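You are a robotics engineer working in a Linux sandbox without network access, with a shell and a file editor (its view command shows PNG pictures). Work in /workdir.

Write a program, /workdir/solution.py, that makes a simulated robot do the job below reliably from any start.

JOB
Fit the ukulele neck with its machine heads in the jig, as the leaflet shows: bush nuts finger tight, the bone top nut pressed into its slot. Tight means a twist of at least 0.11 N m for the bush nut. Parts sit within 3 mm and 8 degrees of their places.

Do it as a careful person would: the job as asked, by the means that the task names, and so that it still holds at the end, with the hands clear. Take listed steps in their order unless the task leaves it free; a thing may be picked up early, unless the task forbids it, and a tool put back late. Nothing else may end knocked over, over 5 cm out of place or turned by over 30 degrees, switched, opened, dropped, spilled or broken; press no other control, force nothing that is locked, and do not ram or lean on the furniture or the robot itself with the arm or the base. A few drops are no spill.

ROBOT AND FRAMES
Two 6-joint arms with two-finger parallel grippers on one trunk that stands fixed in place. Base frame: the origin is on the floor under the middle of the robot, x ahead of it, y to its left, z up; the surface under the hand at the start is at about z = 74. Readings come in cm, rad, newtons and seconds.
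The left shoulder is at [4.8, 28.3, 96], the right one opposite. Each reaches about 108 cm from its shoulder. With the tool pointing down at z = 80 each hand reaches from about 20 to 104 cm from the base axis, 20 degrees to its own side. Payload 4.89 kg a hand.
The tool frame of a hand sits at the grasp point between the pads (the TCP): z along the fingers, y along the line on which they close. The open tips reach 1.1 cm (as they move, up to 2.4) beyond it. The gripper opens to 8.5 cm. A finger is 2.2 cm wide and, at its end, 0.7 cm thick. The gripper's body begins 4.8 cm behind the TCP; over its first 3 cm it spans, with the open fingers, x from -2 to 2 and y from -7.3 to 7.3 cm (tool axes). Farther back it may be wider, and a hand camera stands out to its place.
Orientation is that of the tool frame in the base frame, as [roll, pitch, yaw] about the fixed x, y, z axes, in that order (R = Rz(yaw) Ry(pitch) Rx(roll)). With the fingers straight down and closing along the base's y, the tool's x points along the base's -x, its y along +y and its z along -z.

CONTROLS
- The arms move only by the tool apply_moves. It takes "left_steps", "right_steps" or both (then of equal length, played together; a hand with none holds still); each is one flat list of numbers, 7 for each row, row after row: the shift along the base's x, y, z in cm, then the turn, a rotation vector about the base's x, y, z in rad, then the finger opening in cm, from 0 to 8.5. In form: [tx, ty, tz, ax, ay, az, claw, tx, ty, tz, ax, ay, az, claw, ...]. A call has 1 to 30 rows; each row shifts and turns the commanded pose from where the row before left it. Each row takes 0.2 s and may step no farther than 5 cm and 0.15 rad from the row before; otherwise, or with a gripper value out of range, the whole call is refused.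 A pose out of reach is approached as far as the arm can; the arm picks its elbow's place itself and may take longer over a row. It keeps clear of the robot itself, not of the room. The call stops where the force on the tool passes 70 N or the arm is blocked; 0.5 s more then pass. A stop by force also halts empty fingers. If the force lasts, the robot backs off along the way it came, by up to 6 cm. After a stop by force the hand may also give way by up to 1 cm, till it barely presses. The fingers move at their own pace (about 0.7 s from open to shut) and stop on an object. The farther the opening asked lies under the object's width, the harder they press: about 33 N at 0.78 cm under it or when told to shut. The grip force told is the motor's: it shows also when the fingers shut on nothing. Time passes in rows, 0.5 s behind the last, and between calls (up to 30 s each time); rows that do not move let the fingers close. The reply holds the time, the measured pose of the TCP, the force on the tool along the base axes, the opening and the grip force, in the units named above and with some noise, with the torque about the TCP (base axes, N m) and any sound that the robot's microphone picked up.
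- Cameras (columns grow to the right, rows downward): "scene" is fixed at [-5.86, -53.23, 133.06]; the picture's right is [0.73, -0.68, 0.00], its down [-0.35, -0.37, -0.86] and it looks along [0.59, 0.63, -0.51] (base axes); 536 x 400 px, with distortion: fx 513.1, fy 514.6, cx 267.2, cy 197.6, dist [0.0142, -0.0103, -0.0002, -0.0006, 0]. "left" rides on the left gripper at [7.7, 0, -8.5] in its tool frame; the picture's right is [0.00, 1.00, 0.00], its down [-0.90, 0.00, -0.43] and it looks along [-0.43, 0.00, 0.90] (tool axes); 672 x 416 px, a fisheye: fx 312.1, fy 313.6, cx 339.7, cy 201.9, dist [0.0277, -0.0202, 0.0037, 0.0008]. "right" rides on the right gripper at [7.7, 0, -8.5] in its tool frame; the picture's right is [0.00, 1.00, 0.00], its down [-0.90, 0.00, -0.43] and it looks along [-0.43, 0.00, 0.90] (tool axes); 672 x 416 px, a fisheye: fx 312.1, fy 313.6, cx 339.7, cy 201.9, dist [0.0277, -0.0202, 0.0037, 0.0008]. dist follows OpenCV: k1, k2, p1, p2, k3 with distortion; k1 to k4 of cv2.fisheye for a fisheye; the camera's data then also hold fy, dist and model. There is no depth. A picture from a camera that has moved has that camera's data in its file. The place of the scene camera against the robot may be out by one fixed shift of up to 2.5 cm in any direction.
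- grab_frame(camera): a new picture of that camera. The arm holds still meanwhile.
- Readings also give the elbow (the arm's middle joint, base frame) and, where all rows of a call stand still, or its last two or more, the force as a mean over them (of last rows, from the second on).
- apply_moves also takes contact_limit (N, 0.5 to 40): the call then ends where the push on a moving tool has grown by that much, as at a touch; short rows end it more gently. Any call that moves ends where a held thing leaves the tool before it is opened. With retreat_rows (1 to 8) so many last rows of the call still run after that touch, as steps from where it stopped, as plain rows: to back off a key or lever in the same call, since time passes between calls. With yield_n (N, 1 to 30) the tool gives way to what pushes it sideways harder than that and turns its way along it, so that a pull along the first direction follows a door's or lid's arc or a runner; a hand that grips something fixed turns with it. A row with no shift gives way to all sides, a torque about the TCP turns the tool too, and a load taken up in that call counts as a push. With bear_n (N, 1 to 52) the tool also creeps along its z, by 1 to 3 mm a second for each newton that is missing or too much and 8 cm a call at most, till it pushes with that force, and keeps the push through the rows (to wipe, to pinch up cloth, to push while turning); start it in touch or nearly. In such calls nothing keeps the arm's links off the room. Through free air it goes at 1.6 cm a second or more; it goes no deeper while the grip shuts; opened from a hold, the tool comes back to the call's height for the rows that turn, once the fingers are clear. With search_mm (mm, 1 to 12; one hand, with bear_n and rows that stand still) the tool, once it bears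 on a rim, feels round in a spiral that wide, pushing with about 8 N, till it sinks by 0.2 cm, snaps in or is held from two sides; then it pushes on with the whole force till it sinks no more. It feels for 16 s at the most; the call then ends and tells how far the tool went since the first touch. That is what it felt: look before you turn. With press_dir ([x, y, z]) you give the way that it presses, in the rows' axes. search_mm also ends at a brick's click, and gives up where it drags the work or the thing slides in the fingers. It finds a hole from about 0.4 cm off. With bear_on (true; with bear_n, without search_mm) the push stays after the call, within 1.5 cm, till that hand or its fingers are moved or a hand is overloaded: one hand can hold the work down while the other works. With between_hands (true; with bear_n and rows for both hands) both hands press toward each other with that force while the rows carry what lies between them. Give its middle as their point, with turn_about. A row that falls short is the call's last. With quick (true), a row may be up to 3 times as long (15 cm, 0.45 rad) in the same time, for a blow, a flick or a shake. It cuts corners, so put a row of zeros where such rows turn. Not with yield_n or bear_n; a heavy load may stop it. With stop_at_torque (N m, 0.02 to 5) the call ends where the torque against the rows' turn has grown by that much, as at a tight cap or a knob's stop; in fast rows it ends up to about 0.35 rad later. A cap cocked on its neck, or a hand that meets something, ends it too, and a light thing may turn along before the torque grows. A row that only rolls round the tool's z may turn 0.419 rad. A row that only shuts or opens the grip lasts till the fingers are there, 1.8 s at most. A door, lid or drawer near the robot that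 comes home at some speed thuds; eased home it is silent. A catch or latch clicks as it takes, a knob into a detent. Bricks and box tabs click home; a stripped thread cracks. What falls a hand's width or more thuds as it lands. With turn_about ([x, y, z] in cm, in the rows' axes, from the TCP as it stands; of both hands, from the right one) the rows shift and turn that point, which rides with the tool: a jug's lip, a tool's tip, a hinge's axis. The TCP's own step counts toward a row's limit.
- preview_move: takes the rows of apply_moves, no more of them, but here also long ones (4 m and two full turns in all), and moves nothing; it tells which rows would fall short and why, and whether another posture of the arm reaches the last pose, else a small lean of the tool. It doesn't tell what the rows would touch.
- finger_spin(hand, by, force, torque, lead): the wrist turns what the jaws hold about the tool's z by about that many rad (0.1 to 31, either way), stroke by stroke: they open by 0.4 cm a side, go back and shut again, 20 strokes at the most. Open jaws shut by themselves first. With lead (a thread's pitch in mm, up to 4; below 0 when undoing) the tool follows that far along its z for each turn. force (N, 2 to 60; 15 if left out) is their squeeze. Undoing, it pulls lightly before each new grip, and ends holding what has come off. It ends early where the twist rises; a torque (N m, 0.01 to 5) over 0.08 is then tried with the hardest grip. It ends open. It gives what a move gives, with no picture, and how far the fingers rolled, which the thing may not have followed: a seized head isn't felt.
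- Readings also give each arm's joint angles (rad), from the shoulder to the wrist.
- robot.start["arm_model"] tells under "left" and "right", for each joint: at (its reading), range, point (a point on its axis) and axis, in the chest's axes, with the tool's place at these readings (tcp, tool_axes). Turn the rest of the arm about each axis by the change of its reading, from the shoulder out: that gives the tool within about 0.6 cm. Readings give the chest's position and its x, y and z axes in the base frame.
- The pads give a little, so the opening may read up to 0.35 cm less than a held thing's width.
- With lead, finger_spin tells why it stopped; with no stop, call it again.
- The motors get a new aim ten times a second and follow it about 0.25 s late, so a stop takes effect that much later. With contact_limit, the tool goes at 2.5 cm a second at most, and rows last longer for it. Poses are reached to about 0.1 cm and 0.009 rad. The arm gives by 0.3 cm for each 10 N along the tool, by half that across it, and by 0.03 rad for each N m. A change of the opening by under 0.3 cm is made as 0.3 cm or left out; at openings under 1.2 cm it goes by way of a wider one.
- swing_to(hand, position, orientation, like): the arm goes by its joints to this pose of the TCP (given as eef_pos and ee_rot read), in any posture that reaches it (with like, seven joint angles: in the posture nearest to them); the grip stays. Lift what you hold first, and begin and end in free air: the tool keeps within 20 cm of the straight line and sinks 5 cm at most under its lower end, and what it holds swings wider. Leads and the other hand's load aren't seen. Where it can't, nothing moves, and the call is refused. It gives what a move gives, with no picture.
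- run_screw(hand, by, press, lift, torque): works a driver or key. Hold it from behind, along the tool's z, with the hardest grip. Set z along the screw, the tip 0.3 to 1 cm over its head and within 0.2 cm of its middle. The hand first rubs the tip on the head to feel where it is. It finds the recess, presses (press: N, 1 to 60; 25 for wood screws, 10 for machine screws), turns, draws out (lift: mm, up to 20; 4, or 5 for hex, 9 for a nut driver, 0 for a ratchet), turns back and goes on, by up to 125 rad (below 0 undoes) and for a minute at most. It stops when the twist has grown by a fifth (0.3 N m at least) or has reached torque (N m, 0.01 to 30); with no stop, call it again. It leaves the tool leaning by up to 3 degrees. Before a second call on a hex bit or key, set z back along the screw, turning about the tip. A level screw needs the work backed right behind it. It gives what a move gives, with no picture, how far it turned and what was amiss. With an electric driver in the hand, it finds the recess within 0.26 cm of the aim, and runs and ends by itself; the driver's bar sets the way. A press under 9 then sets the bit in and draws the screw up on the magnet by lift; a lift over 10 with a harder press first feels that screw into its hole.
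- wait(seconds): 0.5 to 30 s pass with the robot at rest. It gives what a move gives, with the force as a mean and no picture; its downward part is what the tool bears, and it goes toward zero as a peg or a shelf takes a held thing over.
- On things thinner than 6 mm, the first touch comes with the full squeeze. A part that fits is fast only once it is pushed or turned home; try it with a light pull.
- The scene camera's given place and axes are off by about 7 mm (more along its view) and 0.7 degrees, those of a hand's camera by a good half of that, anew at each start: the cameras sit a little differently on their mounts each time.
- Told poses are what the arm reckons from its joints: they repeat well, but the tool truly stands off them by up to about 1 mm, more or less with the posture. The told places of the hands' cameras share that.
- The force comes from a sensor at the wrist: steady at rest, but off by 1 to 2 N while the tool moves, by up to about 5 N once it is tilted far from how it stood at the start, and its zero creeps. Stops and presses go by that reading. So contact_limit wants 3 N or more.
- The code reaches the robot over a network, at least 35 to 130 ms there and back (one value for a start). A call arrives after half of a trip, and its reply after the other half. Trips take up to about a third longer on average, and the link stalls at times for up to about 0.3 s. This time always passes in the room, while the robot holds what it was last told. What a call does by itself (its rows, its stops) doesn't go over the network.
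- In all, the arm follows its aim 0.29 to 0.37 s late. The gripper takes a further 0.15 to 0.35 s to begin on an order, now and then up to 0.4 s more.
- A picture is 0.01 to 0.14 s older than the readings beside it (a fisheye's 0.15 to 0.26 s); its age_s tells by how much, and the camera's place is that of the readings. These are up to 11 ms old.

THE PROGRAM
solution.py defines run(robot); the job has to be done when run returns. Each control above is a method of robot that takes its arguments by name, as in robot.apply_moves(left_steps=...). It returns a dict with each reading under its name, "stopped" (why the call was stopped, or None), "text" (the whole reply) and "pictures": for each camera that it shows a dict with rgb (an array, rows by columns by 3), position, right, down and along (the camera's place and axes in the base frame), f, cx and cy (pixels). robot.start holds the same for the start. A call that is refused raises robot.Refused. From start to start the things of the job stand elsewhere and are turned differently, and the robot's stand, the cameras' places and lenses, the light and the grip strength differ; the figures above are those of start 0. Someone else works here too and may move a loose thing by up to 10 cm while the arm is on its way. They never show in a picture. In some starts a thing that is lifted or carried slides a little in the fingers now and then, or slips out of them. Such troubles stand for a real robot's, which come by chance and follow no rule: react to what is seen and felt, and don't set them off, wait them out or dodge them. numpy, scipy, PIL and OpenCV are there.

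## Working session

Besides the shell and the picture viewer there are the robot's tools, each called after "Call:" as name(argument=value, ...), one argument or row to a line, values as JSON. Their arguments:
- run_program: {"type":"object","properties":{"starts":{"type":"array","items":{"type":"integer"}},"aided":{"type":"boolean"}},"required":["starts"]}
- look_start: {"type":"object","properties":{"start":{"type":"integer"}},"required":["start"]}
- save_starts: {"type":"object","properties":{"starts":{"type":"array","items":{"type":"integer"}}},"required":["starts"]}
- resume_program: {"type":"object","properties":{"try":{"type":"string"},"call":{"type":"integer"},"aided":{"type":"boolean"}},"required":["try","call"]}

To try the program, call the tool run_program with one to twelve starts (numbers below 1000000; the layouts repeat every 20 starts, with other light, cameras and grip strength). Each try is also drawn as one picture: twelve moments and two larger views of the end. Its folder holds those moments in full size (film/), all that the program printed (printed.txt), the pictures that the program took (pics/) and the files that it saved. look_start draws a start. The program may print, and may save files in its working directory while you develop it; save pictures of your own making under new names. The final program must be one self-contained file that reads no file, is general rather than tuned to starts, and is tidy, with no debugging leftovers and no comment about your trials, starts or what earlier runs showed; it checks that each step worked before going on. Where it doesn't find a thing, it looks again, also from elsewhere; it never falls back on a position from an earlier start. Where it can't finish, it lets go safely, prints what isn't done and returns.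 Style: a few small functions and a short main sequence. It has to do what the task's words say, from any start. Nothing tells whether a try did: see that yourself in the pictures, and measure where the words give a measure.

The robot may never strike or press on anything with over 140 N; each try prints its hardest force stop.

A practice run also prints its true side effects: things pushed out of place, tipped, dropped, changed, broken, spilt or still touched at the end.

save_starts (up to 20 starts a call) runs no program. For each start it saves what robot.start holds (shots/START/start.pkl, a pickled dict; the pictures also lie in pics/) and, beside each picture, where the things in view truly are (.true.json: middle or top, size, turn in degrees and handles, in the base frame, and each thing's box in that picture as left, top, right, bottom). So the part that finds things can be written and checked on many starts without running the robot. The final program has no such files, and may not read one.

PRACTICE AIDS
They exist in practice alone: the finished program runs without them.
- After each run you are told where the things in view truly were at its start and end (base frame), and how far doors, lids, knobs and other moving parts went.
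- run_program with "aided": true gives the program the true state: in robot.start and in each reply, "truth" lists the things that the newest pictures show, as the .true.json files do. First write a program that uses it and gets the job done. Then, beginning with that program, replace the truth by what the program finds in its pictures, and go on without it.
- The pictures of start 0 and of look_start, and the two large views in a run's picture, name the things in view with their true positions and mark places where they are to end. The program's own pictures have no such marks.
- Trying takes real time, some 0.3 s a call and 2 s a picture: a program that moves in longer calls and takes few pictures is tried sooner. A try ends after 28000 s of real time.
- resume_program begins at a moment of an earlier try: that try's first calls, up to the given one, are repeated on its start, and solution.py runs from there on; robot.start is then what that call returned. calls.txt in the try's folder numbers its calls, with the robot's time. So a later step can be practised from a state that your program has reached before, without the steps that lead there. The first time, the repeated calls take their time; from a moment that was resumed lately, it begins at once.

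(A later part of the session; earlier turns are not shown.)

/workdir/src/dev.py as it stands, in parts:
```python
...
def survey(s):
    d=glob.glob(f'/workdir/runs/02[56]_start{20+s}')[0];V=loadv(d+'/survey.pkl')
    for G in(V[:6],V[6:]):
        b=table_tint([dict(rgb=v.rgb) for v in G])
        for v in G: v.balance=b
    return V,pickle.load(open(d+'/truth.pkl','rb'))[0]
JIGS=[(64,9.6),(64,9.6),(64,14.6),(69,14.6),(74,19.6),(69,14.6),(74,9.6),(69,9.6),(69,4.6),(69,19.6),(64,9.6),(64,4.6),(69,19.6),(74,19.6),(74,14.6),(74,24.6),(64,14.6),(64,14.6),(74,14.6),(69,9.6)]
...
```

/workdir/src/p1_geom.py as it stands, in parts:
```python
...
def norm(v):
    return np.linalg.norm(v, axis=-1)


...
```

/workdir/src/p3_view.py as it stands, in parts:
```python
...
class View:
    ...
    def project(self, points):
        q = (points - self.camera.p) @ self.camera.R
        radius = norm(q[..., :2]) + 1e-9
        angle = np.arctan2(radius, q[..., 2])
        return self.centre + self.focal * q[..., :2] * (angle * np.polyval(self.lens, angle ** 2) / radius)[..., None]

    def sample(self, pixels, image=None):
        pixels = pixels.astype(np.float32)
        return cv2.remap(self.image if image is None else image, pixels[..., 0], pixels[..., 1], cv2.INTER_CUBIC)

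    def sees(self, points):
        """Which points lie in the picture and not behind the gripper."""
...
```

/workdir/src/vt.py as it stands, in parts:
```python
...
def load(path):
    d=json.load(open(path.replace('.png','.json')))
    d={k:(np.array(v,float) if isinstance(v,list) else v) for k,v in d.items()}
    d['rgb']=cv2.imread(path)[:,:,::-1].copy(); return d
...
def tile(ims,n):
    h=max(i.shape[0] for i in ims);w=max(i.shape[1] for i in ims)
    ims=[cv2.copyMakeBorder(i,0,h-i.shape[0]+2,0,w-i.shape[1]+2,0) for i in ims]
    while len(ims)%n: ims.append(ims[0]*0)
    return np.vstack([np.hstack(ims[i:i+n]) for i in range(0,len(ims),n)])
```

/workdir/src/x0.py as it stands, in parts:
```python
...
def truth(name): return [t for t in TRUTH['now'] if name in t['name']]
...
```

```bash
cd /workdir; cat src/p3_view.py src/p4_hand.py
```

```text
# ---------------------------------------------------------------- pictures and fitting

def tip_length(width):
    """How far the fingertips reach beyond the TCP at an opening."""
    return 5.7 * np.sqrt(1 - ((width - 1.2) / 11.4) ** 2) - 3.27


# Tints, less that of the table.
BARE, WOODS = (0, 0), [(-0.07, -0.085), (-0.11, -0.17), (-0.2, -0.17)]
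GREY, RED, DARK, GREEN = (-0.3, -0.44), (0.13, -0.2), (-0.15, -0.42), (-0.65, -0.15)


def tints(rgb):
    """Colours without their brightness: log(red / green) and log(green / blue)."""
    return -np.diff(np.log(cv2.GaussianBlur(rgb.astype(np.float32), (0, 0), 0.8) + 4))


def likeness(colours, *wanted, spread=0.07):
    return np.nan_to_num(np.exp(-0.5 * np.min([norm(colours - tint) for tint in wanted], 0) ** 2 / spread ** 2))


def table_tint(pictures):
    """The commonest warm colour in pictures of the table."""
    colours = np.vstack([tints(picture["rgb"])[::3, ::3].reshape(-1, 2) for picture in pictures])
    counts, *bins = np.histogram2d(*colours.T, 80, ((0.15, 0.55), (0.3, 0.7)))
    return [edges[i] for edges, i in zip(bins, np.unravel_index(ndimage.gaussian_filter(counts, 3).argmax(), counts.shape))]


class View:
    """A hand camera's picture, with the poses of camera and tool."""

    def __init__(self, picture, camera, tool=None, width=None, balance=0):
        self.rgb, self.camera, self.tool, self.width, self.balance = picture["rgb"], camera, tool, width, balance
        self.focal = np.array([picture["f"], picture["fy"]])
        self.centre = np.array([picture["cx"], picture["cy"]])
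        self.lens = [*picture["dist"][::-1], 1]
        self.size = np.array(self.rgb.shape[1::-1])
        lab = cv2.cvtColor(self.rgb.astype(np.float32) / 255, cv2.COLOR_RGB2Lab)
        self.image = cv2.GaussianBlur(lab * np.float32([1, 1.3, 1.3]), (0, 0), 0.7)

    def project(self, points):
        q = (points - self.camera.p) @ self.camera.R
        radius = norm(q[..., :2]) + 1e-9
        angle = np.arctan2(radius, q[..., 2])
        return self.centre + self.focal * q[..., :2] * (angle * np.polyval(self.lens, angle ** 2) / radius)[..., None]

    def sample(self, pixels, image=None):
        pixels = pixels.astype(np.float32)
        return cv2.remap(self.image if image is None else image, pixels[..., 0], pixels[..., 1], cv2.INTER_CUBIC)

    def sees(self, points):
        """Which points lie in the picture and not behind the gripper."""
        pixels = self.project(points)
        seen = (pixels > 6).all(-1) & (pixels < self.size - 6).all(-1) & (norm(pixels - self.centre) < 320)
        if self.tool is None:
            return seen
        eye, tip, half = self.tool.inverse(self.camera.p), tip_length(self.width), self.width / 2
        blocks = np.array([((-1.15, half - 0.04, -9), (1.15, half + 0.8, tip + 0.03)),
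                           ((-0.9, half + 0.5, -9), (0.9, half + 1.5, tip - 0.7)),
                           ((-2.1, max(half - 1.5, 0), -9), (2.1, half + 4.5, tip - 3.7)), ((-3.8, 0, -9), (3.8, 7, -6.3))])
        walls = np.float32(np.vstack([blocks, blocks * (1, -1, 1)]) - eye).T[..., None]
        reach = walls / np.float32(self.tool.inverse(points) - eye + 1e-9).T[:, None, None]
        return seen & (reach.min(1).max(0) > np.minimum(reach.max(1).min(0), 1)).all(0)

    def edges(self, model, pose):
        """The model's visible edge points, their pixels and the unit normals in the picture."""
        to_eye = unit(pose.inverse(self.camera.p) - model[:, :3])
        first, second = ((to_eye * model[:, i:i + 3]).sum(1) > 0 for i in (6, 9))
        model = model[np.where(model[:, 12], first ^ second, first | second)]
        model = model[self.sees(pose(model[:, :3]))]
        points = pose(model[:, :3])
        pixels = self.project(points)
        along = self.project(points + 0.01 * model[:, 3:6] @ pose.R.T) - pixels
        length = norm(along) * norm(points - self.camera.p) / (0.01 * self.focal[0])
        return points, pixels, unit(along)[:, ::-1] * (1, -1), np.minimum(length, 1)

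    def nearest_edge(self, pixels, normals, reach):
        """Along each normal, the offset of the likeliest edge (pixels) and its contrast."""
        steps = span(reach + 1, 0.5)
        across = pixels[:, None] + steps[:, None] * normals[:, None]
        profile = sum(self.sample(across + k * normals[:, None, ::-1] * (1, -1)) for k in (-1, 0, 1)) / 3
        slope = norm(profile[:, 2:] - profile[:, :-2])
        before, here, after = slope[:, :-2], slope[:, 1:-1], slope[:, 2:]
        merit = (here >= np.maximum(before, after)) * np.sqrt(here) * np.exp(-0.5 * (steps[2:-2] / reach) ** 2)
        best = np.arange(len(pixels)), merit.argmax(1)
        fine = 0.25 * (after - before)[best] / (2 * here - before - after + 1e-6)[best]
        return steps[2:-2][best[1]] + np.clip(fine, -0.25, 0.25), here[best] * (merit[best] > 0)

    @cached_property
    def edge_maps(self):
        """For eight directions, how clearly an edge runs across each pixel (0 to 1)."""
        dx, dy = (cv2.Sobel(self.image, -1, *order) / 8 for order in ((1, 0), (0, 1)))
        xx, xy, yy = ((a * b) @ np.ones(3, np.float32) for a, b in ((dx, dx), (dx, dy), (dy, dy)))
        power = xx + yy + 1e-6
        maps = [(xx * c * c + 2 * xy * c * s + yy * s * s) / power for c, s in np.float32(ring(1, 16)[:8])]
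        return np.array([cv2.dilate(m ** 3 * power / (power + CONTRAST ** 2), np.ones((3, 3))) for m in maps])

    @cached_property
    def cues(self):
        """For each pixel: its tint, how unlike table and wood that is, and how far edges run all ways round it."""
        colours = tints(self.rgb) - np.float32(self.balance)
        edges = np.array([cv2.GaussianBlur(m, (0, 0), 6) for m in self.edge_maps])
        busy = (edges + np.roll(edges, 1, 0) + np.roll(edges, -1, 0)).min(0)
        return np.float32(np.dstack([colours, 1 - likeness(colours, BARE, *WOODS), busy]))

    def cues_at(self, points):
        """The cues where the points show, or NaN for those out of sight."""
        cues, seen = np.full((len(points), 4), np.nan, np.float32), self.sees(points)
        column, row = np.rint(self.project(points[seen])).astype(int).T
        cues[seen] = self.cues[row, column]
        return cues


CONTRAST = 3.0
FREE = (1, 1, 1, 0.5, 0.5, 0.5)
LEVEL = (1, 1, 1, 0.001, 0.001, 0.5)


def fit(model, pose, views, give=FREE, reaches=(4, 3, 2, 2)):
    """Pulls the model onto the edges in the views; `give` is how far each freedom may yield."""
    start = pose
    for reach in reaches:
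        rows, offsets, weights = [np.zeros((0, 6))], [[]], [[]]
        for view in views:
            points, pixels, normals, length = view.edges(model, pose)
            if len(points):
                offset, contrast = view.nearest_edge(pixels, normals, reach)
                slope = ((view.project(points[:, None] + 0.01 * np.eye(3)) - pixels[:, None]) * normals[:, None]).sum(-1)
                rows.append(100 * np.hstack([slope, np.cross(points - pose.p, slope)]))
                offsets.append(offset)
                weights.append(length * contrast ** 2 / (contrast ** 2 + CONTRAST ** 2))
        rows, offsets, weights = map(np.concatenate, (rows, offsets, weights))
        stiffness, step = 1 / np.square(give), np.zeros(6)
        drift = np.r_[pose.p - start.p, turn_of(pose.R @ start.R.T)]
        for scale in (reach, reach / 2, reach / 4, reach / 4):
            w = weights / (1 + ((offsets - rows @ step) / scale) ** 2)
            step = np.linalg.solve(rows.T * w @ rows + np.diag(stiffness), rows.T * w @ offsets - stiffness * drift)
        pose = Pose(pose.p + step[:3], turn(step[3:]) @ pose.R)
    return pose


def match(model, pose, views):
    """The share of the model's visible edges that the views bear out."""
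    found, total = 0, 10
    for view in views:
        points, pixels, normals, length = view.edges(model, pose)
        if len(points):
            offset, contrast = view.nearest_edge(pixels, normals, 2)
            found += length @ (np.exp(-0.5 * (offset / 0.8) ** 2) * contrast ** 2 / (contrast ** 2 + CONTRAST ** 2))
            total += length.sum()
    return found / total


def search(model, views, poses, shifts, give=FREE, keep=6):
    """Tries the model in these poses with all the shifts, refines the best and gives (match, pose)."""
    trials = []
    for pose in poses:
        votes, total = np.zeros(len(shifts)), 10
        for view in views:
            _, pixels, normals, length = view.edges(model, pose)
            direction = np.rint(np.arctan2(normals[:, 1], normals[:, 0]) * 8 / PI).astype(int) % 8
            index = direction * view.size.prod() + np.rint(pixels).astype(int) @ (1, view.size[0])
            slides = np.rint(view.project(pose.p + shifts) - view.project(pose.p)).astype(int) @ (1, view.size[0])
            votes += view.edge_maps.take(slides[:, None] + index, mode="clip") @ length
            total += length.sum()
        trials.append((votes.max() / total, pose + shifts[votes.argmax()]))
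    trials.sort(key=lambda trial: -trial[0])
    poses = [fit(model, pose, views, give) for _, pose in trials[:keep]]
    return max(((match(model, pose, views), pose) for pose in poses), key=lambda trial: trial[0])


def shifts(half_xy, step, heights=(0,)):
    return np.array(list(product(span(half_xy, step), span(half_xy, step), heights)))


FINGERS = np.vstack([line(np.multiply(a, (1, side, 1)), np.multiply(b, (1, side, 1)), X, X, 0.1) for side in (1, -1)
                     for a, b in (((1.087, 4.40, 0.818), (1.087, 4.86, 0.818)),
                                  ((0.75, 4.272, 1.120), (-0.75, 4.272, 1.112)),
                                  ((-1.096, 4.272, 0.6), (-1.078, 4.272, -2.4)),
                                  ((1.088, 4.429, 0.6), (1.106, 4.429, -2.4)),
                                  ((1.088, 4.942, 0.6), (1.106, 4.942, -2.4)),
                                  ((1.107, 4.48, -2.623), (1.107, 4.87, -2.623)))])


def camera_mount(pictures, told):
    """The camera's true pose on the tool, from where the open fingers show in its pictures."""
    view = View(dict(pictures[0], rgb=np.median([p["rgb"] for p in pictures], 0)), told)
    guesses = [Pose(p) for p in shifts(1.2, 0.3, span(1.2, 0.3))]
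    quality, fingers = search(FINGERS, [view], guesses, shifts(0.14, 0.07), (1, 1, 1, 0.02, 0.02, 0.02), 12)
    return quality, fit(FINGERS, fingers, [view], (1, 1, 1, 0.1, 0.1, 0.1), (2, 2, 2)).inverse * told


# ---------------------------------------------------------------- the hands

OPEN = 8.5
TABLE = 74.0
TRAVEL = 88.0


def pointing(yaw, pitch=0):
    """The tool's axes with the fingers down and, at yaw 0, the camera on the robot's side."""
    return turn(yaw * Z) @ turn(pitch * Y) @ np.diag([-1, 1, -1])


class Hand:
    def __init__(self, robot, side):
        self.robot, self.side, self.claw = robot, side, OPEN
        self.base = at_height(robot.start["arm_model"][side]["point"][0], 0)
        self.note(robot.start)

    def note(self, reply):
        self.reply, self.stopped = reply, reply["stopped"]
        self.pose = Pose(reply[f"{self.side}_eef_pos"], Rotation.from_euler("xyz", reply[f"{self.side}_ee_rot"]).as_matrix())
        self.width = reply[f"{self.side}_grip_width"]

    def distance(self, point):
        return norm(at_height(point, 0) - self.base)

    def heading(self, point):
        return bearing(point - self.base)

    def wrist(self, pose):
        """The last joint's turn from its middle at a tool pose."""
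        return wrap(bearing(pose.R[:, 1]) - PI / 2 - self.heading(pose.p))

    def rows(self, rows, **options):
        for i in range(0, len(rows), 30):
            steps = [float(v) for row in rows[i:i + 30] for v in (*row, self.claw)]
            self.note(self.robot.apply_moves(**{f"{self.side}_steps": steps}, **options))
            if self.stopped:
                break

    def go(self, target, step=4.5, rest=0, **options):
        """Moves straight to the target, turning the way round that the wrist allows."""
        first, last = (self.heading(pose.p) + self.wrist(pose) for pose in (self.pose, target))
        start = turn(-first * Z) @ self.pose.R
        lean = turn_of(turn(-last * Z) @ target.R @ start.T)
        count = int(max(norm(target.p - self.pose.p) / step, (abs(last - first) + norm(lean)) / 0.145)) + 1
        axes = [turn((first + (last - first) * k) * Z) @ turn(lean * k) @ start for k in np.linspace(0, 1, count + 1)]
        rows = [np.r_[(target.p - self.pose.p) / count, turn_of(b @ a.T)] for a, b in zip(axes, axes[1:])]
        self.rows(rows + [np.zeros(6)] * rest, **options)

    def settle(self, target, within=0.04):
        """Moves to the target and corrects until the tool stands over it closely."""
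        self.go(target, 1, rest=2)
        for _ in range(8):
            askew = norm(turn_of(target.R @ self.pose.R.T)) > 0.011
            if norm((target.p - self.pose.p)[:2]) < within and not askew:
                break
            self.go(Pose(self.pose.p + 0.7 * (target.p - self.pose.p), target.R if askew else self.pose.R), rest=1)

    def travel(self, target, height=TRAVEL):
        """Goes up, across and down to the target."""
        if self.pose.p[2] < height - 0.5:
            self.go(Pose(at_height(self.pose.p, height), self.pose.R), 2)
        self.go(Pose(at_height(target.p, max(height, target.p[2])), target.R))
        self.go(target, 2, rest=2)

    def feel(self, shift, step=0.15, limit=3):
        """Moves gently by the shift and tells how much of it a touch has cut off."""
        target = self.pose + shift
        self.go(target, step, contact_limit=limit)
        return (target.p - self.pose.p) @ unit(shift)

    def grip(self, claw):
        self.claw = claw
        self.rows([np.zeros(6)] * 2)

    def park(self):
        self.travel(Pose((45, 1.2 * self.base[1], 100), pointing(0)), 95)

    def picture(self):
        return self.robot.grab_frame(camera=self.side)["pictures"][self.side]

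    def look(self):
        return View(self.picture(), self.pose * self.mount, self.pose, self.width)

    def look_inside(self):
        """A view in the tool's frame."""
        return View(self.picture(), self.mount, Pose(), self.width)
```

```bash
cd /workdir; cat src/p5_find.py src/x0.py src/x4.py; cat dev.py 2>/dev/null || cat src/dev.py
```

```text
# ---------------------------------------------------------------- finding things

CELL = 0.25
CELLS = np.stack(np.meshgrid(np.arange(22, 92, CELL), np.arange(-62, 58, CELL), 0, indexing="ij"), -1)[:, :, 0]


def chart(views, z):
    """The table from above: for each cell, the mean cues at height z in the four nearest views."""
    points = CELLS.reshape(-1, 3) + z * Z
    distances = np.array([norm(points - view.camera.p) for view in views])
    cues = np.full((*distances.shape, 4), np.nan, np.float32)
    for layer, near, view in zip(cues, distances < 42, views):
        layer[near] = view.cues_at(points[near])
    order = np.argsort(distances + 100 * np.isnan(cues[..., 0]), 0)[:4]
    cues = np.ma.masked_invalid(np.take_along_axis(cues, order[..., None], 0)).mean(0)
    return np.float32(cues.filled((9, 9, 1, 0))).reshape(*CELLS.shape[:2], 4)


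def find_pattern(views, z, patches):
    """Where patches (outline, tint) lie best on the chart, as (likeness, pose); later ones cover earlier ones."""
    colours, trials = chart(views, z)[::2, ::2, :2], []
    maps = [np.float32(likeness(colours, tint, spread=0.13)) for _, tint in patches]
    half = int(max(norm(np.array(corners)).max() for corners, _ in patches) / (2 * CELL)) + 1
    for yaw in span(PI, PI / 60):
        stencil = np.zeros((2 * half + 1,) * 2, np.uint8)
        for k, (corners, _) in enumerate(patches, 1):
            cv2.fillPoly(stencil, [np.int32(np.rint(corners @ turn(yaw * Z)[1::-1, :2].T / (2 * CELL)) + half)], k)
        score = sum(cv2.filter2D(m, -1, np.float32(stencil == k) / (stencil == k).sum(), borderType=cv2.BORDER_CONSTANT)
                    for k, m in enumerate(maps, 1))
        trials.append((score.max() / len(maps), Pose(CELLS[::2, ::2].reshape(-1, 3)[score.argmax()] + z * Z, turn(yaw * Z))))
    return max(trials, key=lambda trial: trial[0])


def nearest(views, point, count=4):
    return sorted((view for view in views if view.sees(point[None])[0]), key=lambda view: norm(view.camera.p - point))[:count]


def find_jig(views):
    return find_pattern(views, TABLE + 1.5, [(box(8, 5.3), WOODS[2]), (box(4.9, 3.9), GREY), (box(1.5, 2.5, 33.5), GREEN)])


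def find_neck(views):
    return find_pattern(views, TABLE + 3, [(HEADSTOCK, RED), (box(9, 1.6, 16), DARK)])


def blobs(views, heights):
    """Points, clearest first, where something small lies."""
    levels = []
    for z in heights:
        cues = chart(views, z)
        small = cv2.morphologyEx(cues[..., 2], cv2.MORPH_TOPHAT, cv2.getStructuringElement(cv2.MORPH_ELLIPSE, (13, 13)))
        levels.append(cv2.GaussianBlur(small, (0, 0), 0.5 / CELL) + 0.4 * cues[..., 3])
    level = np.max(levels, 0)
    peaks = (level == ndimage.maximum_filter(level, 7)) & (level > 0.25)
    points = CELLS[peaks] + np.take(heights, np.argmax(levels, 0)[peaks])[:, None] * Z
    return points[np.argsort(-level[peaks])]
# ---- dev helpers
import pickle, time, os
np.set_printoptions(suppress=True,precision=3,linewidth=200)
Pose.__repr__=lambda s:f"<{s.p.round(2)} yaw {np.degrees(s.yaw):.1f} tilt {np.degrees(s.tilt):.1f}>"
def spread(step,most):
    out=[np.eye(3)]
    for t in np.arange(step,most+1e-6,step):
        n=round(2*PI*np.sin(t)/step);out+=[turn(t*np.array([*c,0])) for c in ring(1,n)]
    return out
ROT={'head':[turn(a*Z) for a in np.arange(72)*PI/36],'nut':[R@turn(a*Z) for R in spread(PI/10,PI/2) for a in(0,PI/9,-PI/9)],'washer':spread(.2,.6),
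 'bone':[turn(a*Z)@turn(b*X)@turn(c*Y) for a in np.arange(24)*PI/24 for b in(-.4,-.2,0,.2,.4) for c in(0,PI/2)]}
MOD=dict(head=HEAD,nut=NUT,washer=WASHER,bone=BONE)
TRUTH={}
def watch(robot):
    g=robot.grab_frame
    def grab(camera):
        r=g(camera=camera);TRUTH['now']=r.get('truth',[]);return r
    robot.grab_frame=grab
def truth(name): return [t for t in TRUTH['now'] if name in t['name']]
def ptruth(name): print('   truth',name,[(t['centre'],t['yaw'],t['tilt']) for t in truth(name)])
def told(h,pic): return h.pose.inverse*Pose(pic['position'],Rotation.from_matrix(np.array([pic['right'],pic['down'],pic['along']]).T).as_matrix())
def around(h,c,z=84):
    V=[];k=1 if h.wrist(h.pose)<0 else -1
    for i,yaw in enumerate((-1.6*k,0,1.6*k)):
        T=Pose(at_height(c,z),pointing(h.heading(c)+yaw))
        h.go(T,rest=2) if i else h.travel(T)
        V.append(h.look())
    return V
def txt(h): print('   ',h.side,'t',h.reply['time'],h.pose,'w',h.width,'F',h.reply[h.side+'_ft_force'],'T',h.reply[h.side+'_torque'],'stop',h.stopped)
def savev(name,V): pickle.dump([dict(rgb=v.rgb,f=v.focal[0],fy=v.focal[1],cx=v.centre[0],cy=v.centre[1],dist=v.lens[-2::-1],cam=(v.camera.p,v.camera.R),tool=(v.tool.p,v.tool.R),width=v.width) for v in V],open(name+'.pkl','wb'))
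def savestate(hands,**kw): pickle.dump(dict(mount={h.side:(h.mount.p,h.mount.R) for h in hands},jig={h.side:(h.jig.p,h.jig.R) for h in hands},**kw),open('state.pkl','wb'))
def loadstate(robot,d):
    S=pickle.load(open(f'/workdir/runs/{d}/state.pkl','rb'));watch(robot);H=[Hand(robot,s) for s in('left','right')]
    for h in H: h.mount=Pose(*S['mount'][h.side]);h.jig=Pose(*S['jig'][h.side])
    return H
def run(robot):
    watch(robot);L,R=Hand(robot,'left'),Hand(robot,'right');A=[];TR={};M={}
    R.park()
    for h,ys in ((L,(42,24,6)),(R,(-34,-18,-2))):
        pic=robot.start['pictures'][h.side];h.mount=told(Hand(robot,h.side),pic);V=[]
        for x,y in [(48,y) for y in ys]+[(68,y) for y in ys[::-1]]:
            h.travel(Pose((x,y,94),pointing(0,.2)),94);V.append(h.look())
            for t in TRUTH['now']: TR[(t['name'],round(t['centre'][0]),round(t['centre'][1]))]=t
        q,m=camera_mount([dict(pic,rgb=v.rgb) for v in V]+[pic],h.mount);h.mount=m;print(q);M[h.side]=(m.p,m.R)
        for v in V: v.camera=v.tool*m
        A+=V;h.park()
    savev('survey',A);pickle.dump((list(TR.values()),M),open('truth.pkl','wb'))
import sys,glob,pickle,time,os
os.environ['OMP_NUM_THREADS']='1';os.environ['OPENBLAS_NUM_THREADS']='1'
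for f in sorted(glob.glob('/workdir/src/p[0-9]_*.py')): exec(compile(open(f).read(),f,'exec'))
from vt import tile
np.set_printoptions(suppress=True,precision=3,linewidth=200)
Pose.__repr__=lambda s:f"<{s.p.round(2)} yaw {np.degrees(s.yaw):.1f} tilt {np.degrees(s.tilt):.1f}>"
def loadrun(d):
    LOG,TR=pickle.load(open(d+'/log.pkl','rb'))
    fs=sorted(f for f in glob.glob(d+'/pics/*.png') if '/000_' not in f)
    assert len(fs)==len(LOG)
    for f,p in zip(fs,LOG):
        p['file']=f;p['tool']=Pose(p['p'],p['R']);p['told']=Pose(p['position'],Rotation.from_matrix(np.array([p['right'],p['down'],p['along']]).T).as_matrix())
        p['rgb']=cv2.imread(f)[:,:,::-1].copy()
    if os.path.exists(d+'/mount.pkl'): M={k:Pose(*v) for k,v in pickle.load(open(d+'/mount.pkl','rb')).items()}
    else:
        M={}
        for side in('left','right'):
            ps=[p for p in LOG if p['side']==side and p['tag']=='survey'];q,M[side]=camera_mount(ps,ps[0]['tool'].inverse*ps[0]['told']);print(d,side,round(q,2),M[side].p,np.degrees(Rotation.from_matrix(M[side].R).as_euler('xyz')))
        pickle.dump({k:(m.p,m.R) for k,m in M.items()},open(d+'/mount.pkl','wb'))
    for p in LOG: p['mount']=M[p['side']]
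    return LOG,TR
def view(p): return View(p,p['tool']*p['mount'],p['tool'],p['width'])
def groups(LOG,name):
    ps=[p for p in LOG if p['tag']==name];return [ps[i:i+3] for i in range(0,len(ps),3)]
def draw(v,model,pose,half=45,S=4,c=None,dots=True):
    c=np.round(v.project(pose.p if c is None else c)).astype(int)
    im=cv2.warpAffine(v.rgb[:,:,::-1].astype(np.uint8),np.array([[S,0,S*(half-c[0])],[0,S,S*(half-c[1])]],float),(2*half*S,2*half*S),flags=cv2.INTER_CUBIC)
    if model is not None and dots:
        for q in v.edges(model,pose)[1]: cv2.circle(im,tuple(np.round((q-c+half)*S).astype(int)),1,(0,255,0),-1)
    return im
def flat(v,pose,x0,x1,y0,y1,z=0,res=.02,grid=1):
    xs=np.arange(x0,x1,res);ys=np.arange(y1,y0,-res);P=pose(np.stack([*np.meshgrid(xs,ys),np.full((len(ys),len(xs)),z)],-1))
    im=v.sample(v.project(P),np.ascontiguousarray(v.rgb[:,:,::-1]).astype(np.uint8))
    if grid:
        o=im.copy()
        for a in np.arange(np.ceil(x0),x1,grid): k=int(round((a-x0)/res));cv2.line(o,(k,0),(k,9999),(255,255,0),1);cv2.putText(im,'%g'%a,(k+1,10),0,.35,(0,0,255),1)
        for a in np.arange(np.ceil(y0),y1,grid): k=int(round((y1-a)/res));cv2.line(o,(0,k),(9999,k),(255,255,0),1);cv2.putText(im,'%g'%a,(0,k-1),0,.35,(0,0,255),1)
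        im=cv2.addWeighted(im,.8,o,.2,0)
    return im
def fitdims(f,D,S,cols=range(6),iters=4):
    D=np.array(D,float)
    for it in range(iters):
        A=[];b=[];m=f(D);dm=[]
        for e in np.eye(len(D)):
            for h in(1e-4,-1e-4):
                m2=f(D+h*e)
                if m2.shape==m.shape: dm.append((m2[:,:3]-m[:,:3])/h);break
        for s in S:
            V,P=s;s[1]=P=fit(m,P,V,reaches=(3,2));JD=[];JP=[];o=[];W=P(m[:,:3])
            for v in V:
                pts,px,n,l=v.edges(m,P)
                if not len(pts): continue
                idx=[np.argmin(norm(W-p)) for p in pts];off,c=v.nearest_edge(px,n,2.5);w=np.sqrt(l*c**2/(c**2+9)/(1+(off/.7)**2))
                sl=((v.project(pts[:,None]+.01*np.eye(3))-px[:,None])*n[:,None]).sum(-1)*100
                JP.append(np.hstack([sl,np.cross(pts-P.p,sl)])*w[:,None]);JD.append(np.array([((d[idx]@P.R.T)*sl).sum(1) for d in dm]).T*w[:,None]);o.append(off*w)
            JP,JD,o=map(np.concatenate,(JP,JD,o));JP=JP[:,list(cols)]
            K=lambda B:B-JP@np.linalg.lstsq(JP,B,rcond=1e-4)[0];A.append(K(JD));b.append(K(o))
        D=D+np.linalg.lstsq(np.vstack(A+[np.eye(len(D))*10]),np.r_[np.concatenate(b),np.zeros(len(D))],rcond=None)[0]
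    print('D',D,np.array([match(f(D),P,V) for V,P in S]));return D
def loadv(f): return [View(d,Pose(*d['cam']),Pose(*d['tool']),d['width']) for d in pickle.load(open(f,'rb'))]
def survey(s):
    d=glob.glob(f'/workdir/runs/02[56]_start{20+s}')[0];V=loadv(d+'/survey.pkl')
    for G in(V[:6],V[6:]):
        b=table_tint([dict(rgb=v.rgb) for v in G])
        for v in G: v.balance=b
    return V,pickle.load(open(d+'/truth.pkl','rb'))[0]
JIGS=[(64,9.6),(64,9.6),(64,14.6),(69,14.6),(74,19.6),(69,14.6),(74,9.6),(69,9.6),(69,4.6),(69,19.6),(64,9.6),(64,4.6),(69,19.6),(74,19.6),(74,14.6),(74,24.6),(64,14.6),(64,14.6),(74,14.6),(69,9.6)]
import warnings;warnings.simplefilter('ignore')
```

```bash
cd /workdir; cat src/x1.py src/x2.py src/x3.py; ls runs; cat vt.py tr.py
```

```text
def run(robot):
    watch(robot);L,R=Hand(robot,'left'),Hand(robot,'right');J0=Pose([64,9.6,75.2],turn(-PI/2*Z))
    L.park()
    for h in (R,L):
        pic=robot.start['pictures'][h.side];h.mount=told(Hand(robot,h.side),pic)
        V=around(h,J0.p);q,m=camera_mount([dict(pic,rgb=v.rgb) for v in V]+[pic],h.mount);h.mount=m
        for v in V: v.camera=v.tool*m
        q2,h.jig=search(JIG,V,[J0],shifts(.4,.1),LEVEL);print(h.side,q,q2,h.jig)
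        if h is R: h.park()
    savestate([L,R])
    h=L
    for k,(x,y,yaw) in enumerate([(49.7,.7,-60),(52.2,16.6,-58),(50.1,26,55),(60.1,23,54)]):
        c=np.array([x,y,74])-1.5*turn(np.radians(yaw+90)*Z)@X
        for _ in range(3):
            V=around(h,c);q,P=search(HEAD,V,[Pose(c,R_) for R_ in ROT['head']],shifts(.8,.1),LEVEL);print('head',k,q,P)
            if q>.45: break
            t=min(truth('machine'),key=lambda t:norm(t['centre']-c));c=at_height(t['centre'],74)-1.5*turn(np.radians(t['yaw']+90)*Z)@X
        G=h.jig*Pose(GRID[k],turn(np.sign(GRID[k][1])*PI/2*Z))
        opts=[Pose((0,0,1.3+2.43),pointing(PI+d)) for d in(0,.4,-.4,.8,-.8)]
        g=[g for g in opts if max(abs(h.wrist(P*g)),abs(h.wrist(G*g)))<2.9][0]
        h.claw=2.6;T=P*g
        h.go(T+4*Z);h.settle(T+4*Z,.08);h.feel(-4*Z,.4);h.grip(0)
        held=h.pose.inverse*P;held.p[1]=0
        h.travel(G*held.inverse+2*Z);v=h.look_inside();q,held2=search(HEAD,[v],[held*Pose(R=turn(a*Z)) for a in span(.3,.05)],shifts(0,1),(.1,.002,.002,.001,.001,.3));print('  in hand',held,held2,q);held=held2
        T=G*held.inverse;h.settle(T+1*Z);print('  miss',(T+Z).p-h.pose.p);print('  feel',h.feel(-1.3*Z,.1),G.inverse*h.pose*held)
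        h.grip(2.2);h.go(h.pose+5*Z,1);h.claw=OPEN
    V=around(h,h.jig.p,85);savev('heads',V);ptruth('machine')
    for k in range(4):
        G=h.jig*Pose(GRID[k],turn(np.sign(GRID[k][1])*PI/2*Z));P=fit(HEAD,G,V,LEVEL);print(G.inverse*P,match(HEAD,P,V))
    h.park()

    h=R;N0=Pose([41,9.65,76.8],turn(-PI/2*Z));V=around(h,N0((5,0,0)),87);q,N=search(NECK,V,[N0],shifts(.4,.1));print('neck',q,N)
    g=Pose((14.5,0,-.35+tip_length(4)),pointing(PI));print(h.wrist(N*g),h.wrist(h.jig*g))
    h.claw=6.5;h.travel(N*g+3*Z);h.look();h.settle(N*g+3*Z);print(h.feel(-3*Z,.3));h.rows([np.zeros(6)]*4);txt(h);h.grip(0);txt(h);held=h.pose.inverse*N
    h.go(h.pose+8*Z,1,rest=5);txt(h);print(h.reply['right_mean force'])
    savestate([L,R],held=(held.p,held.R))
def run(robot):
    L,R=loadstate(robot,'019_start20');R.claw=0
    z=R.pose.p[2];R.feel(-.5*Z,.05,8);print(R.pose.p[2]-z);R.grip(6);R.go(R.pose+7*Z,1);R.claw=OPEN;R.park()
    h=L;V=around(h,h.jig((1,0,0)),86);N=fit(NECK,h.jig*Pose((0,0,2.45)),V);print('neck',h.jig.inverse*N,match(NECK,N,V));ptruth('neck');savev('neck',V)
    savestate([L,R],neck=(N.p,N.R))
    for k,y in enumerate((-7.5,-11.7,-15.9,-20.1)):
        c=np.array([53.3,y,75.7]);h.claw=OPEN;V=around(h,c);q,P=search(WASHER,V,[Pose(c)],shifts(.4,.1),(1,1,1,.2,.2,.001));print('washer',q,P)
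        T=Pose(P.p+(2.42-.3)*Z,pointing(0));h.claw=3;h.go(T+2*Z);h.settle(T+2*Z,.08);f=h.feel(-2*Z,.3);h.grip(0)
        held=h.pose.inverse*Pose(P.p);held.p[1]=0;G=Pose(N(GRID[k]))+.1*Z
        h.go(h.pose+7*Z,1.5);h.travel(G*held.inverse+3*Z,86);v=h.look_inside();savev(f'w{k}',[v]);q,held2=search(WASHER,[v],[held],shifts(0,1),(.1,.002,.002,.001,.001,.001));print('  in hand',f,h.width,held,held2,q)
        T=G*held.inverse+[0,(0,.05,.1,.15)[k],0];h.settle(T+1.2*Z);print('  feel',h.feel(-1.4*Z,.08),(h.pose*held).p-G.p,h.reply['left_ft_force']);h.look();ptruth('washer')
        h.grip(2.6);h.go(h.pose+5*Z,1);h.look();ptruth('washer')
    h.claw=OPEN;V=around(h,h.jig((1,0,0)),85);savev('washers',V)
def say(h,r):
    h.note(r);print('   ',[l for l in r['text'].split('\n') if not l.startswith(('left_','right_','chest'))],r['stopped']);txt(h)
def run(robot):
    L,R=loadstate(robot,'021_start20');S=pickle.load(open('/workdir/runs/021_start20/state.pkl','rb'));N=Pose(*S['neck'])
    h=L;h.claw=2.5;h.go(h.pose+6*Z,1);h.claw=OPEN;h.park()
    h=R;V=around(h,N((6,0,0)),86);N=fit(NECK,N,V);print('neck',h.jig.inverse*N,match(NECK,N,V));savev('neck',V)
    c=np.array([57,-30,74.55]);V=around(h,c);savev('bone',V);q,P=search(BONE,V,[Pose(c,turn(a*Z)) for a in span(1.5,.1)],shifts(.4,.1),LEVEL);print('bone',q,P)
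    g=Pose((0,0,.55-.38+2.42),pointing(PI/2));G=N*Pose((6.28,0,.85))
    T=P*g
    if abs(h.wrist(T))>2: P=P*Pose(R=turn(PI*Z));T=P*g
    print(h.wrist(T),h.wrist(G*g))
    h.claw=2.2;h.go(T+2*Z);h.settle(T+2*Z,.08);f=h.feel(-2*Z,.3);h.grip(0)
    held=h.pose.inverse*P;held.p[1]=0;held.R=g.inverse.R
    h.go(h.pose+8*Z,1.5);h.travel(G*held.inverse+3*Z,86);v=h.look_inside();savev(f'b',[v]);q,held2=search(BONE,[v],[held],shifts(0,1),(.1,.002,.1,.001,.1,.001));print('  in hand',f,h.width,held,held2,q)
    T=G*held.inverse;h.settle(T+1*Z,.025);h.look();print('  feel',h.feel(-1.1*Z,.05),N.inverse*h.pose*held,h.reply['right_ft_force']);h.look();ptruth('bone')
    for n in (8,16,28):
        h.rows([np.zeros(6)]*8,bear_n=n);say(h,h.reply);print(N.inverse*h.pose*held);h.look();ptruth('bone');ptruth('neck')
    h.grip(2.2);h.go(h.pose+5*Z,1);h.claw=OPEN
    V=around(h,N((6,0,0)),84);savev('done',V);N=fit(NECK,N,V);print('neck',h.jig.inverse*N,match(NECK,N,V));B=fit(BONE,G,V);print(N.inverse*B,match(BONE,B,V));ptruth('bone')
002_start1
003_start0
004_start0
005_start0
006_start0
006_start1
006_start12
006_start2
007_start0
008_start0
009_start0
010_start0
011_start0
012_start0
013_start20
013_start40
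013_start60
013_start80
014_start0
014_start100
014_start120
014_start140
014_start40
014_start80
015_start80
016_start80
017_start80
018_start100
018_start20
018_start60
018_start80
019_start20
020_start20
021_start20
022_start20
023_start20
024_start20
025_start20
025_start21
025_start22
025_start23
025_start24
025_start25
025_start26
025_start27
025_start28
025_start29
026_start30
026_start31
026_start32
026_start33
026_start34
026_start35
026_start36
026_start37
026_start38
026_start39
import json,cv2,numpy as np,glob,pickle
def load(path):
    d=json.load(open(path.replace('.png','.json')))
    d={k:(np.array(v,float) if isinstance(v,list) else v) for k,v in d.items()}
    d['rgb']=cv2.imread(path)[:,:,::-1].copy(); return d
def axes(p): return np.array([p['right'],p['down'],p['along']])
def project(p,P):
    q=(np.asarray(P,float)-p['position'])@axes(p).T
    if p['model']=='fisheye':
        r=np.hypot(q[...,0],q[...,1])+1e-9; t=np.arctan2(r,q[...,2]); k=p['dist']; t2=t*t
        s=t*(1+t2*(k[0]+t2*(k[1]+t2*(k[2]+t2*k[3]))))/r
        return np.stack([p['cx']+p['f']*q[...,0]*s,p['cy']+p['fy']*q[...,1]*s],-1)
    x=q[...,0]/q[...,2];y=q[...,1]/q[...,2];k=p['dist'];r2=x*x+y*y;s=1+k[0]*r2+k[1]*r2*r2
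    return np.stack([p['cx']+p['f']*(x*s+2*k[2]*x*y+k[3]*(r2+2*x*x)),p['cy']+p['fy']*(y*s+k[2]*(r2+2*y*y)+2*k[3]*x*y)],-1)
def ray(p,uv):
    uv=np.asarray(uv,float);x=(uv[...,0]-p['cx'])/p['f'];y=(uv[...,1]-p['cy'])/p['fy'];rd=np.hypot(x,y)+1e-9;t=rd.copy();k=p['dist']
    for _ in range(8):
        t2=t*t;t=rd/(1+t2*(k[0]+t2*(k[1]+t2*(k[2]+t2*k[3]))))
    return np.stack([x/rd*np.sin(t),y/rd*np.sin(t),np.cos(t)],-1)@axes(p)
def onplane(p,uv,z):
    d=ray(p,uv);return p['position']+d*((z-p['position'][2])/d[...,2])[...,None]
def plane(p,O,U,V,hu,hv,res=.02,grid=1,lab=True):
    """image right = U, image up = V"""
    u=np.arange(-hu,hu,res);v=np.arange(hv,-hv,-res)
    P=np.array(O,float)+u[None,:,None]*np.array(U,float)+v[:,None,None]*np.array(V,float)
    m=project(p,P).astype(np.float32)
    im=cv2.remap(p['rgb'][:,:,::-1],m[...,0],m[...,1],cv2.INTER_CUBIC).copy()
    if grid:
        o=im.copy()
        for a in np.arange(-int(hu/grid)*grid,hu,grid):
            x=int(round((a+hu)/res));cv2.line(o,(x,0),(x,im.shape[0]),(255,255,0),1)
            if lab: cv2.putText(im,f'{a+np.dot(O,U):.1f}',(x+1,10),0,.35,(0,0,255),1)
        for a in np.arange(-int(hv/grid)*grid,hv,grid):
            y=int(round((hv-a)/res));cv2.line(o,(0,y),(im.shape[1],y),(255,255,0),1)
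            if lab: cv2.putText(im,f'{a+np.dot(O,V):.1f}',(0,y-1),0,.35,(0,0,255),1)
        im=cv2.addWeighted(im,.75,o,.25,0)
    return im
def top(p,x,y,z,hx,hy,res=.02,grid=1): return plane(p,[x,y,z],[0,-1,0],[1,0,0],hy,hx,res,grid)
def tile(ims,n):
    h=max(i.shape[0] for i in ims);w=max(i.shape[1] for i in ims)
    ims=[cv2.copyMakeBorder(i,0,h-i.shape[0]+2,0,w-i.shape[1]+2,0) for i in ims]
    while len(ims)%n: ims.append(ims[0]*0)
    return np.vstack([np.hstack(ims[i:i+n]) for i in range(0,len(ims),n)])
import json,pickle,sys
def truth(s):
    out=[];seen=set()
    for c in ('scene','right','left'):
        for t in json.load(open(f'/workdir/shots/{s}/pics/000_{c}.true.json'))['things']:
            k=(t['name'],tuple(t['centre']))
            if k in seen: continue
            seen.add(k); out.append(t)
    return out
if __name__=='__main__':
  for s in range(20):
    d=pickle.load(open(f'shots/{s}/start.pkl','rb'))
    print('== start',s,d['left_eef_pos'],d['right_eef_pos'],d['pictures']['scene']['position'], d['chest position'])
    T=truth(s)
    for n in sorted(set(t['name'] for t in T)):
        print('  ',n, ' '.join(f"{t['centre']}y{t['yaw']:.0f}"+(f"T{t['tilt']}" if t['tilt'] else '') for t in T if t['name']==n))
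```

View /workdir/start0/pics/000_scene.png

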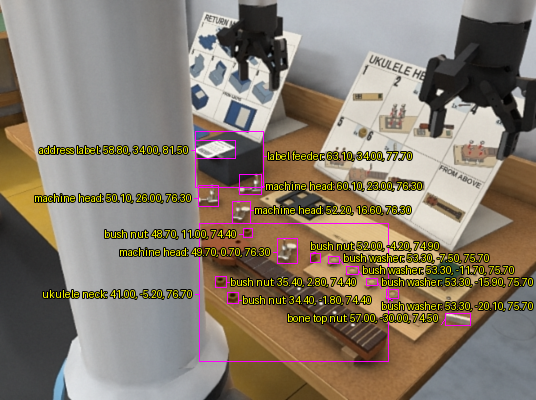

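```bash
cd /workdir/src; cat > t5.py <<'E'
exec(open('dev.py').read())
for s in range(20):
    d=glob.glob(f'/workdir/runs/02[56]_start{20+s}')[0];T=pickle.load(open(d+'/truth.pkl','rb'))[0]
    o=f'{s} J{JIGS[s]}'
    for n,k in(('machine','H'),('bush nut','N'),('bone','B'),('neck','K')):
        o+=' '+k+':'+' '.join(f"{t['centre'][0]:.0f},{t['centre'][1]:.0f}"+(f",z{t['centre'][2]-74:.1f}" if k in'BN' and t['centre'][2]>74.6 else '')+(f"y{t['yaw']:.0f}" if k!='N' else '')+(f"T{t['tilt']:.0f}" if t['tilt'] else '') for t in T if n in t['name'])
    print(o)
E
python3 t5.py
```

```text
0 J(64, 9.6) H:60,23y54 52,17y-58 50,26y55 50,1y-60 N:34,-2 35,3 49,11 52,-4,z0.9T38 B:57,-30y-153 K:41,-5y-90 41,-7y-90
1 J(64, 9.6) H:48,9y26 39,18y38 63,24y-55 49,18y30 N:47,-0 53,-31 54,-1 54,-24,z1.2 B:41,-28y59 K:54,-14y-7T13 41,-7y-90
2 J(64, 14.6) H:50,27y11 56,25y176 49,12y96 54,6y-102 N:53,35 54,-20,z1.2 57,-6 49,-24,z0.8T90 B:44,-26y-86 K:39,-2y-86 39,-4y-86
3 J(69, 14.6) H:52,27y-169 62,22y-161 54,6y-163 60,9y138 N:52,-11,z0.8T30 62,-24 62,2 50,-24 B:40,3y12 K:46,1y-90 46,-0y-90
4 J(74, 19.6) H:65,29y-73 60,23y63 48,30y51 56,34y-45 N:44,3 62,10 60,18 60,-20 B:67,-22y151 K:51,5y-90 51,3y-90
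5 J(69, 14.6) H:49,30y-15 56,22y-94 55,13y-89 58,6y-73 N:52,4 61,16 62,0 39,8 B:63,-12y175 K:46,0y-90 46,-1y-90
6 J(74, 9.6) H:62,14y-171 62,25y-164 62,5y94 61,0y-93 N:45,-20 70,-29 60,-30 64,-4 B:56,-19y-172 K:52,7y93T3 51,-7y-90
7 J(69, 9.6) H:69,22y-103 50,20y-139 54,1y-17 60,7y179 N:59,1 65,-30 62,-10 60,-3 B:53,-16,z1.3y76T25 K:46,-5y-90 46,-7y-90
8 J(69, 4.6) H:61,18y-89 56,26y71 58,10y-85 59,1y66 N:49,-34 64,-36 41,-8 56,-6 B:52,-35y14 K:47,-8y-89 47,-10y-89
9 J(69, 19.6) H:63,31y-96 54,16y-125 53,30y166 57,10y-94 N:62,2 60,18 52,-17,z0.9T41 62,-14 B:53,-14,z1.3y-95 K:44,5y-86 44,3y-86
10 J(64, 9.6) H:39,19y-139 52,15y-113 52,25y-156 51,6y172 N:57,0 56,9 53,-3 50,-13,z1.2 B:48,-6y-179 K:40,-9y-87 40,-11y-87
11 J(64, 4.6) H:49,19y-89 50,4y-112 57,7y3 50,-2y-95 N:61,17 56,17 57,-20 57,-4 B:49,-31,z1.3y-4 K:42,-29y-111T5 41,-12y-90
12 J(69, 19.6) H:63,34y-117 60,18y157 48,30y52 57,12y-71 N:54,2,z1.2 60,6 62,-6 52,-17,z0.8T32 B:62,-18y18T90 K:60,-7y-160T2 46,3y-90
13 J(74, 19.6) H:66,32y151 59,18y-12 49,28y141 60,11y-89 N:60,7 67,10 67,-18 60,-19,z0.8T34 B:66,-14,z1.2y-87T22 K:49,1y-86 49,-0y-86
14 J(74, 14.6) H:64,22y-53 61,12y-176 51,30y47 63,4y-179 N:45,3 45,-6 67,6 56,-24 B:66,-24,z1.0y-150T16 K:55,-20y-92T13 51,-2y-90
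15 J(74, 24.6) H:52,30y-65 64,43y-15 60,26y115 60,15y-104 N:65,-9,z1.2 56,-16 67,-5 57,-11 B:64,-15y-5 K:50,-8y97T1 51,8y-90
16 J(64, 14.6) H:55,9y-108 39,28y157 50,15y46 57,20y-175 N:57,-22 55,29 53,4 35,-8 B:49,-19,z1.3y123 K:41,-0y-90 41,-2y-90
17 J(64, 14.6) H:49,13y-105 42,30y-72 50,19y55 52,7y-84 N:57,-22 57,-0 57,-15 41,-22 B:51,-25y117T90 K:54,-5y170T2 41,-2y-90
18 J(74, 14.6) H:60,20y-159 61,30y136 72,28y-7 62,10y-99 N:63,4 45,-4 58,-17,z1.2 67,-22 B:52,-24y94 K:52,-1y-92 52,-3y-92
19 J(69, 9.6) H:50,28y-2 62,23y21 55,19y11 55,5y-26 N:38,5 62,-4 60,0 59,-27,z1.2 B:54,-8,z1.3y117 K:46,-1y-91 46,-3y-91
```

```bash
cd /workdir/src; cat > t6.py <<'E'
exec(open('dev.py').read())
ims=[]
for s in map(int,sys.argv[1:]):
    V,T=survey(s);xs=np.arange(88,26,-.12);ys=np.arange(44,-52,-.12)
    P=np.stack([*np.meshgrid(xs,ys,indexing='ij'),np.full((len(xs),len(ys)),75.)],-1);best=np.full(P.shape[:2],1e9);im=np.zeros(P.shape,np.uint8)
    for v in V:
        dd=norm(P-v.camera.p)+1e9*~v.sees(P.reshape(-1,3)).reshape(P.shape[:2]);m=dd<best;best[m]=dd[m]
        im[m]=v.sample(v.project(P),np.ascontiguousarray(v.rgb[:,:,::-1]))[m]
    cv2.putText(im,str(s),(5,25),0,.8,(0,0,255),2);ims.append(im)
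cv2.imwrite('/workdir/v/a.png',tile(ims,2))
E
python3 t6.py 0 5 12 14
```

```text
(no output)
```

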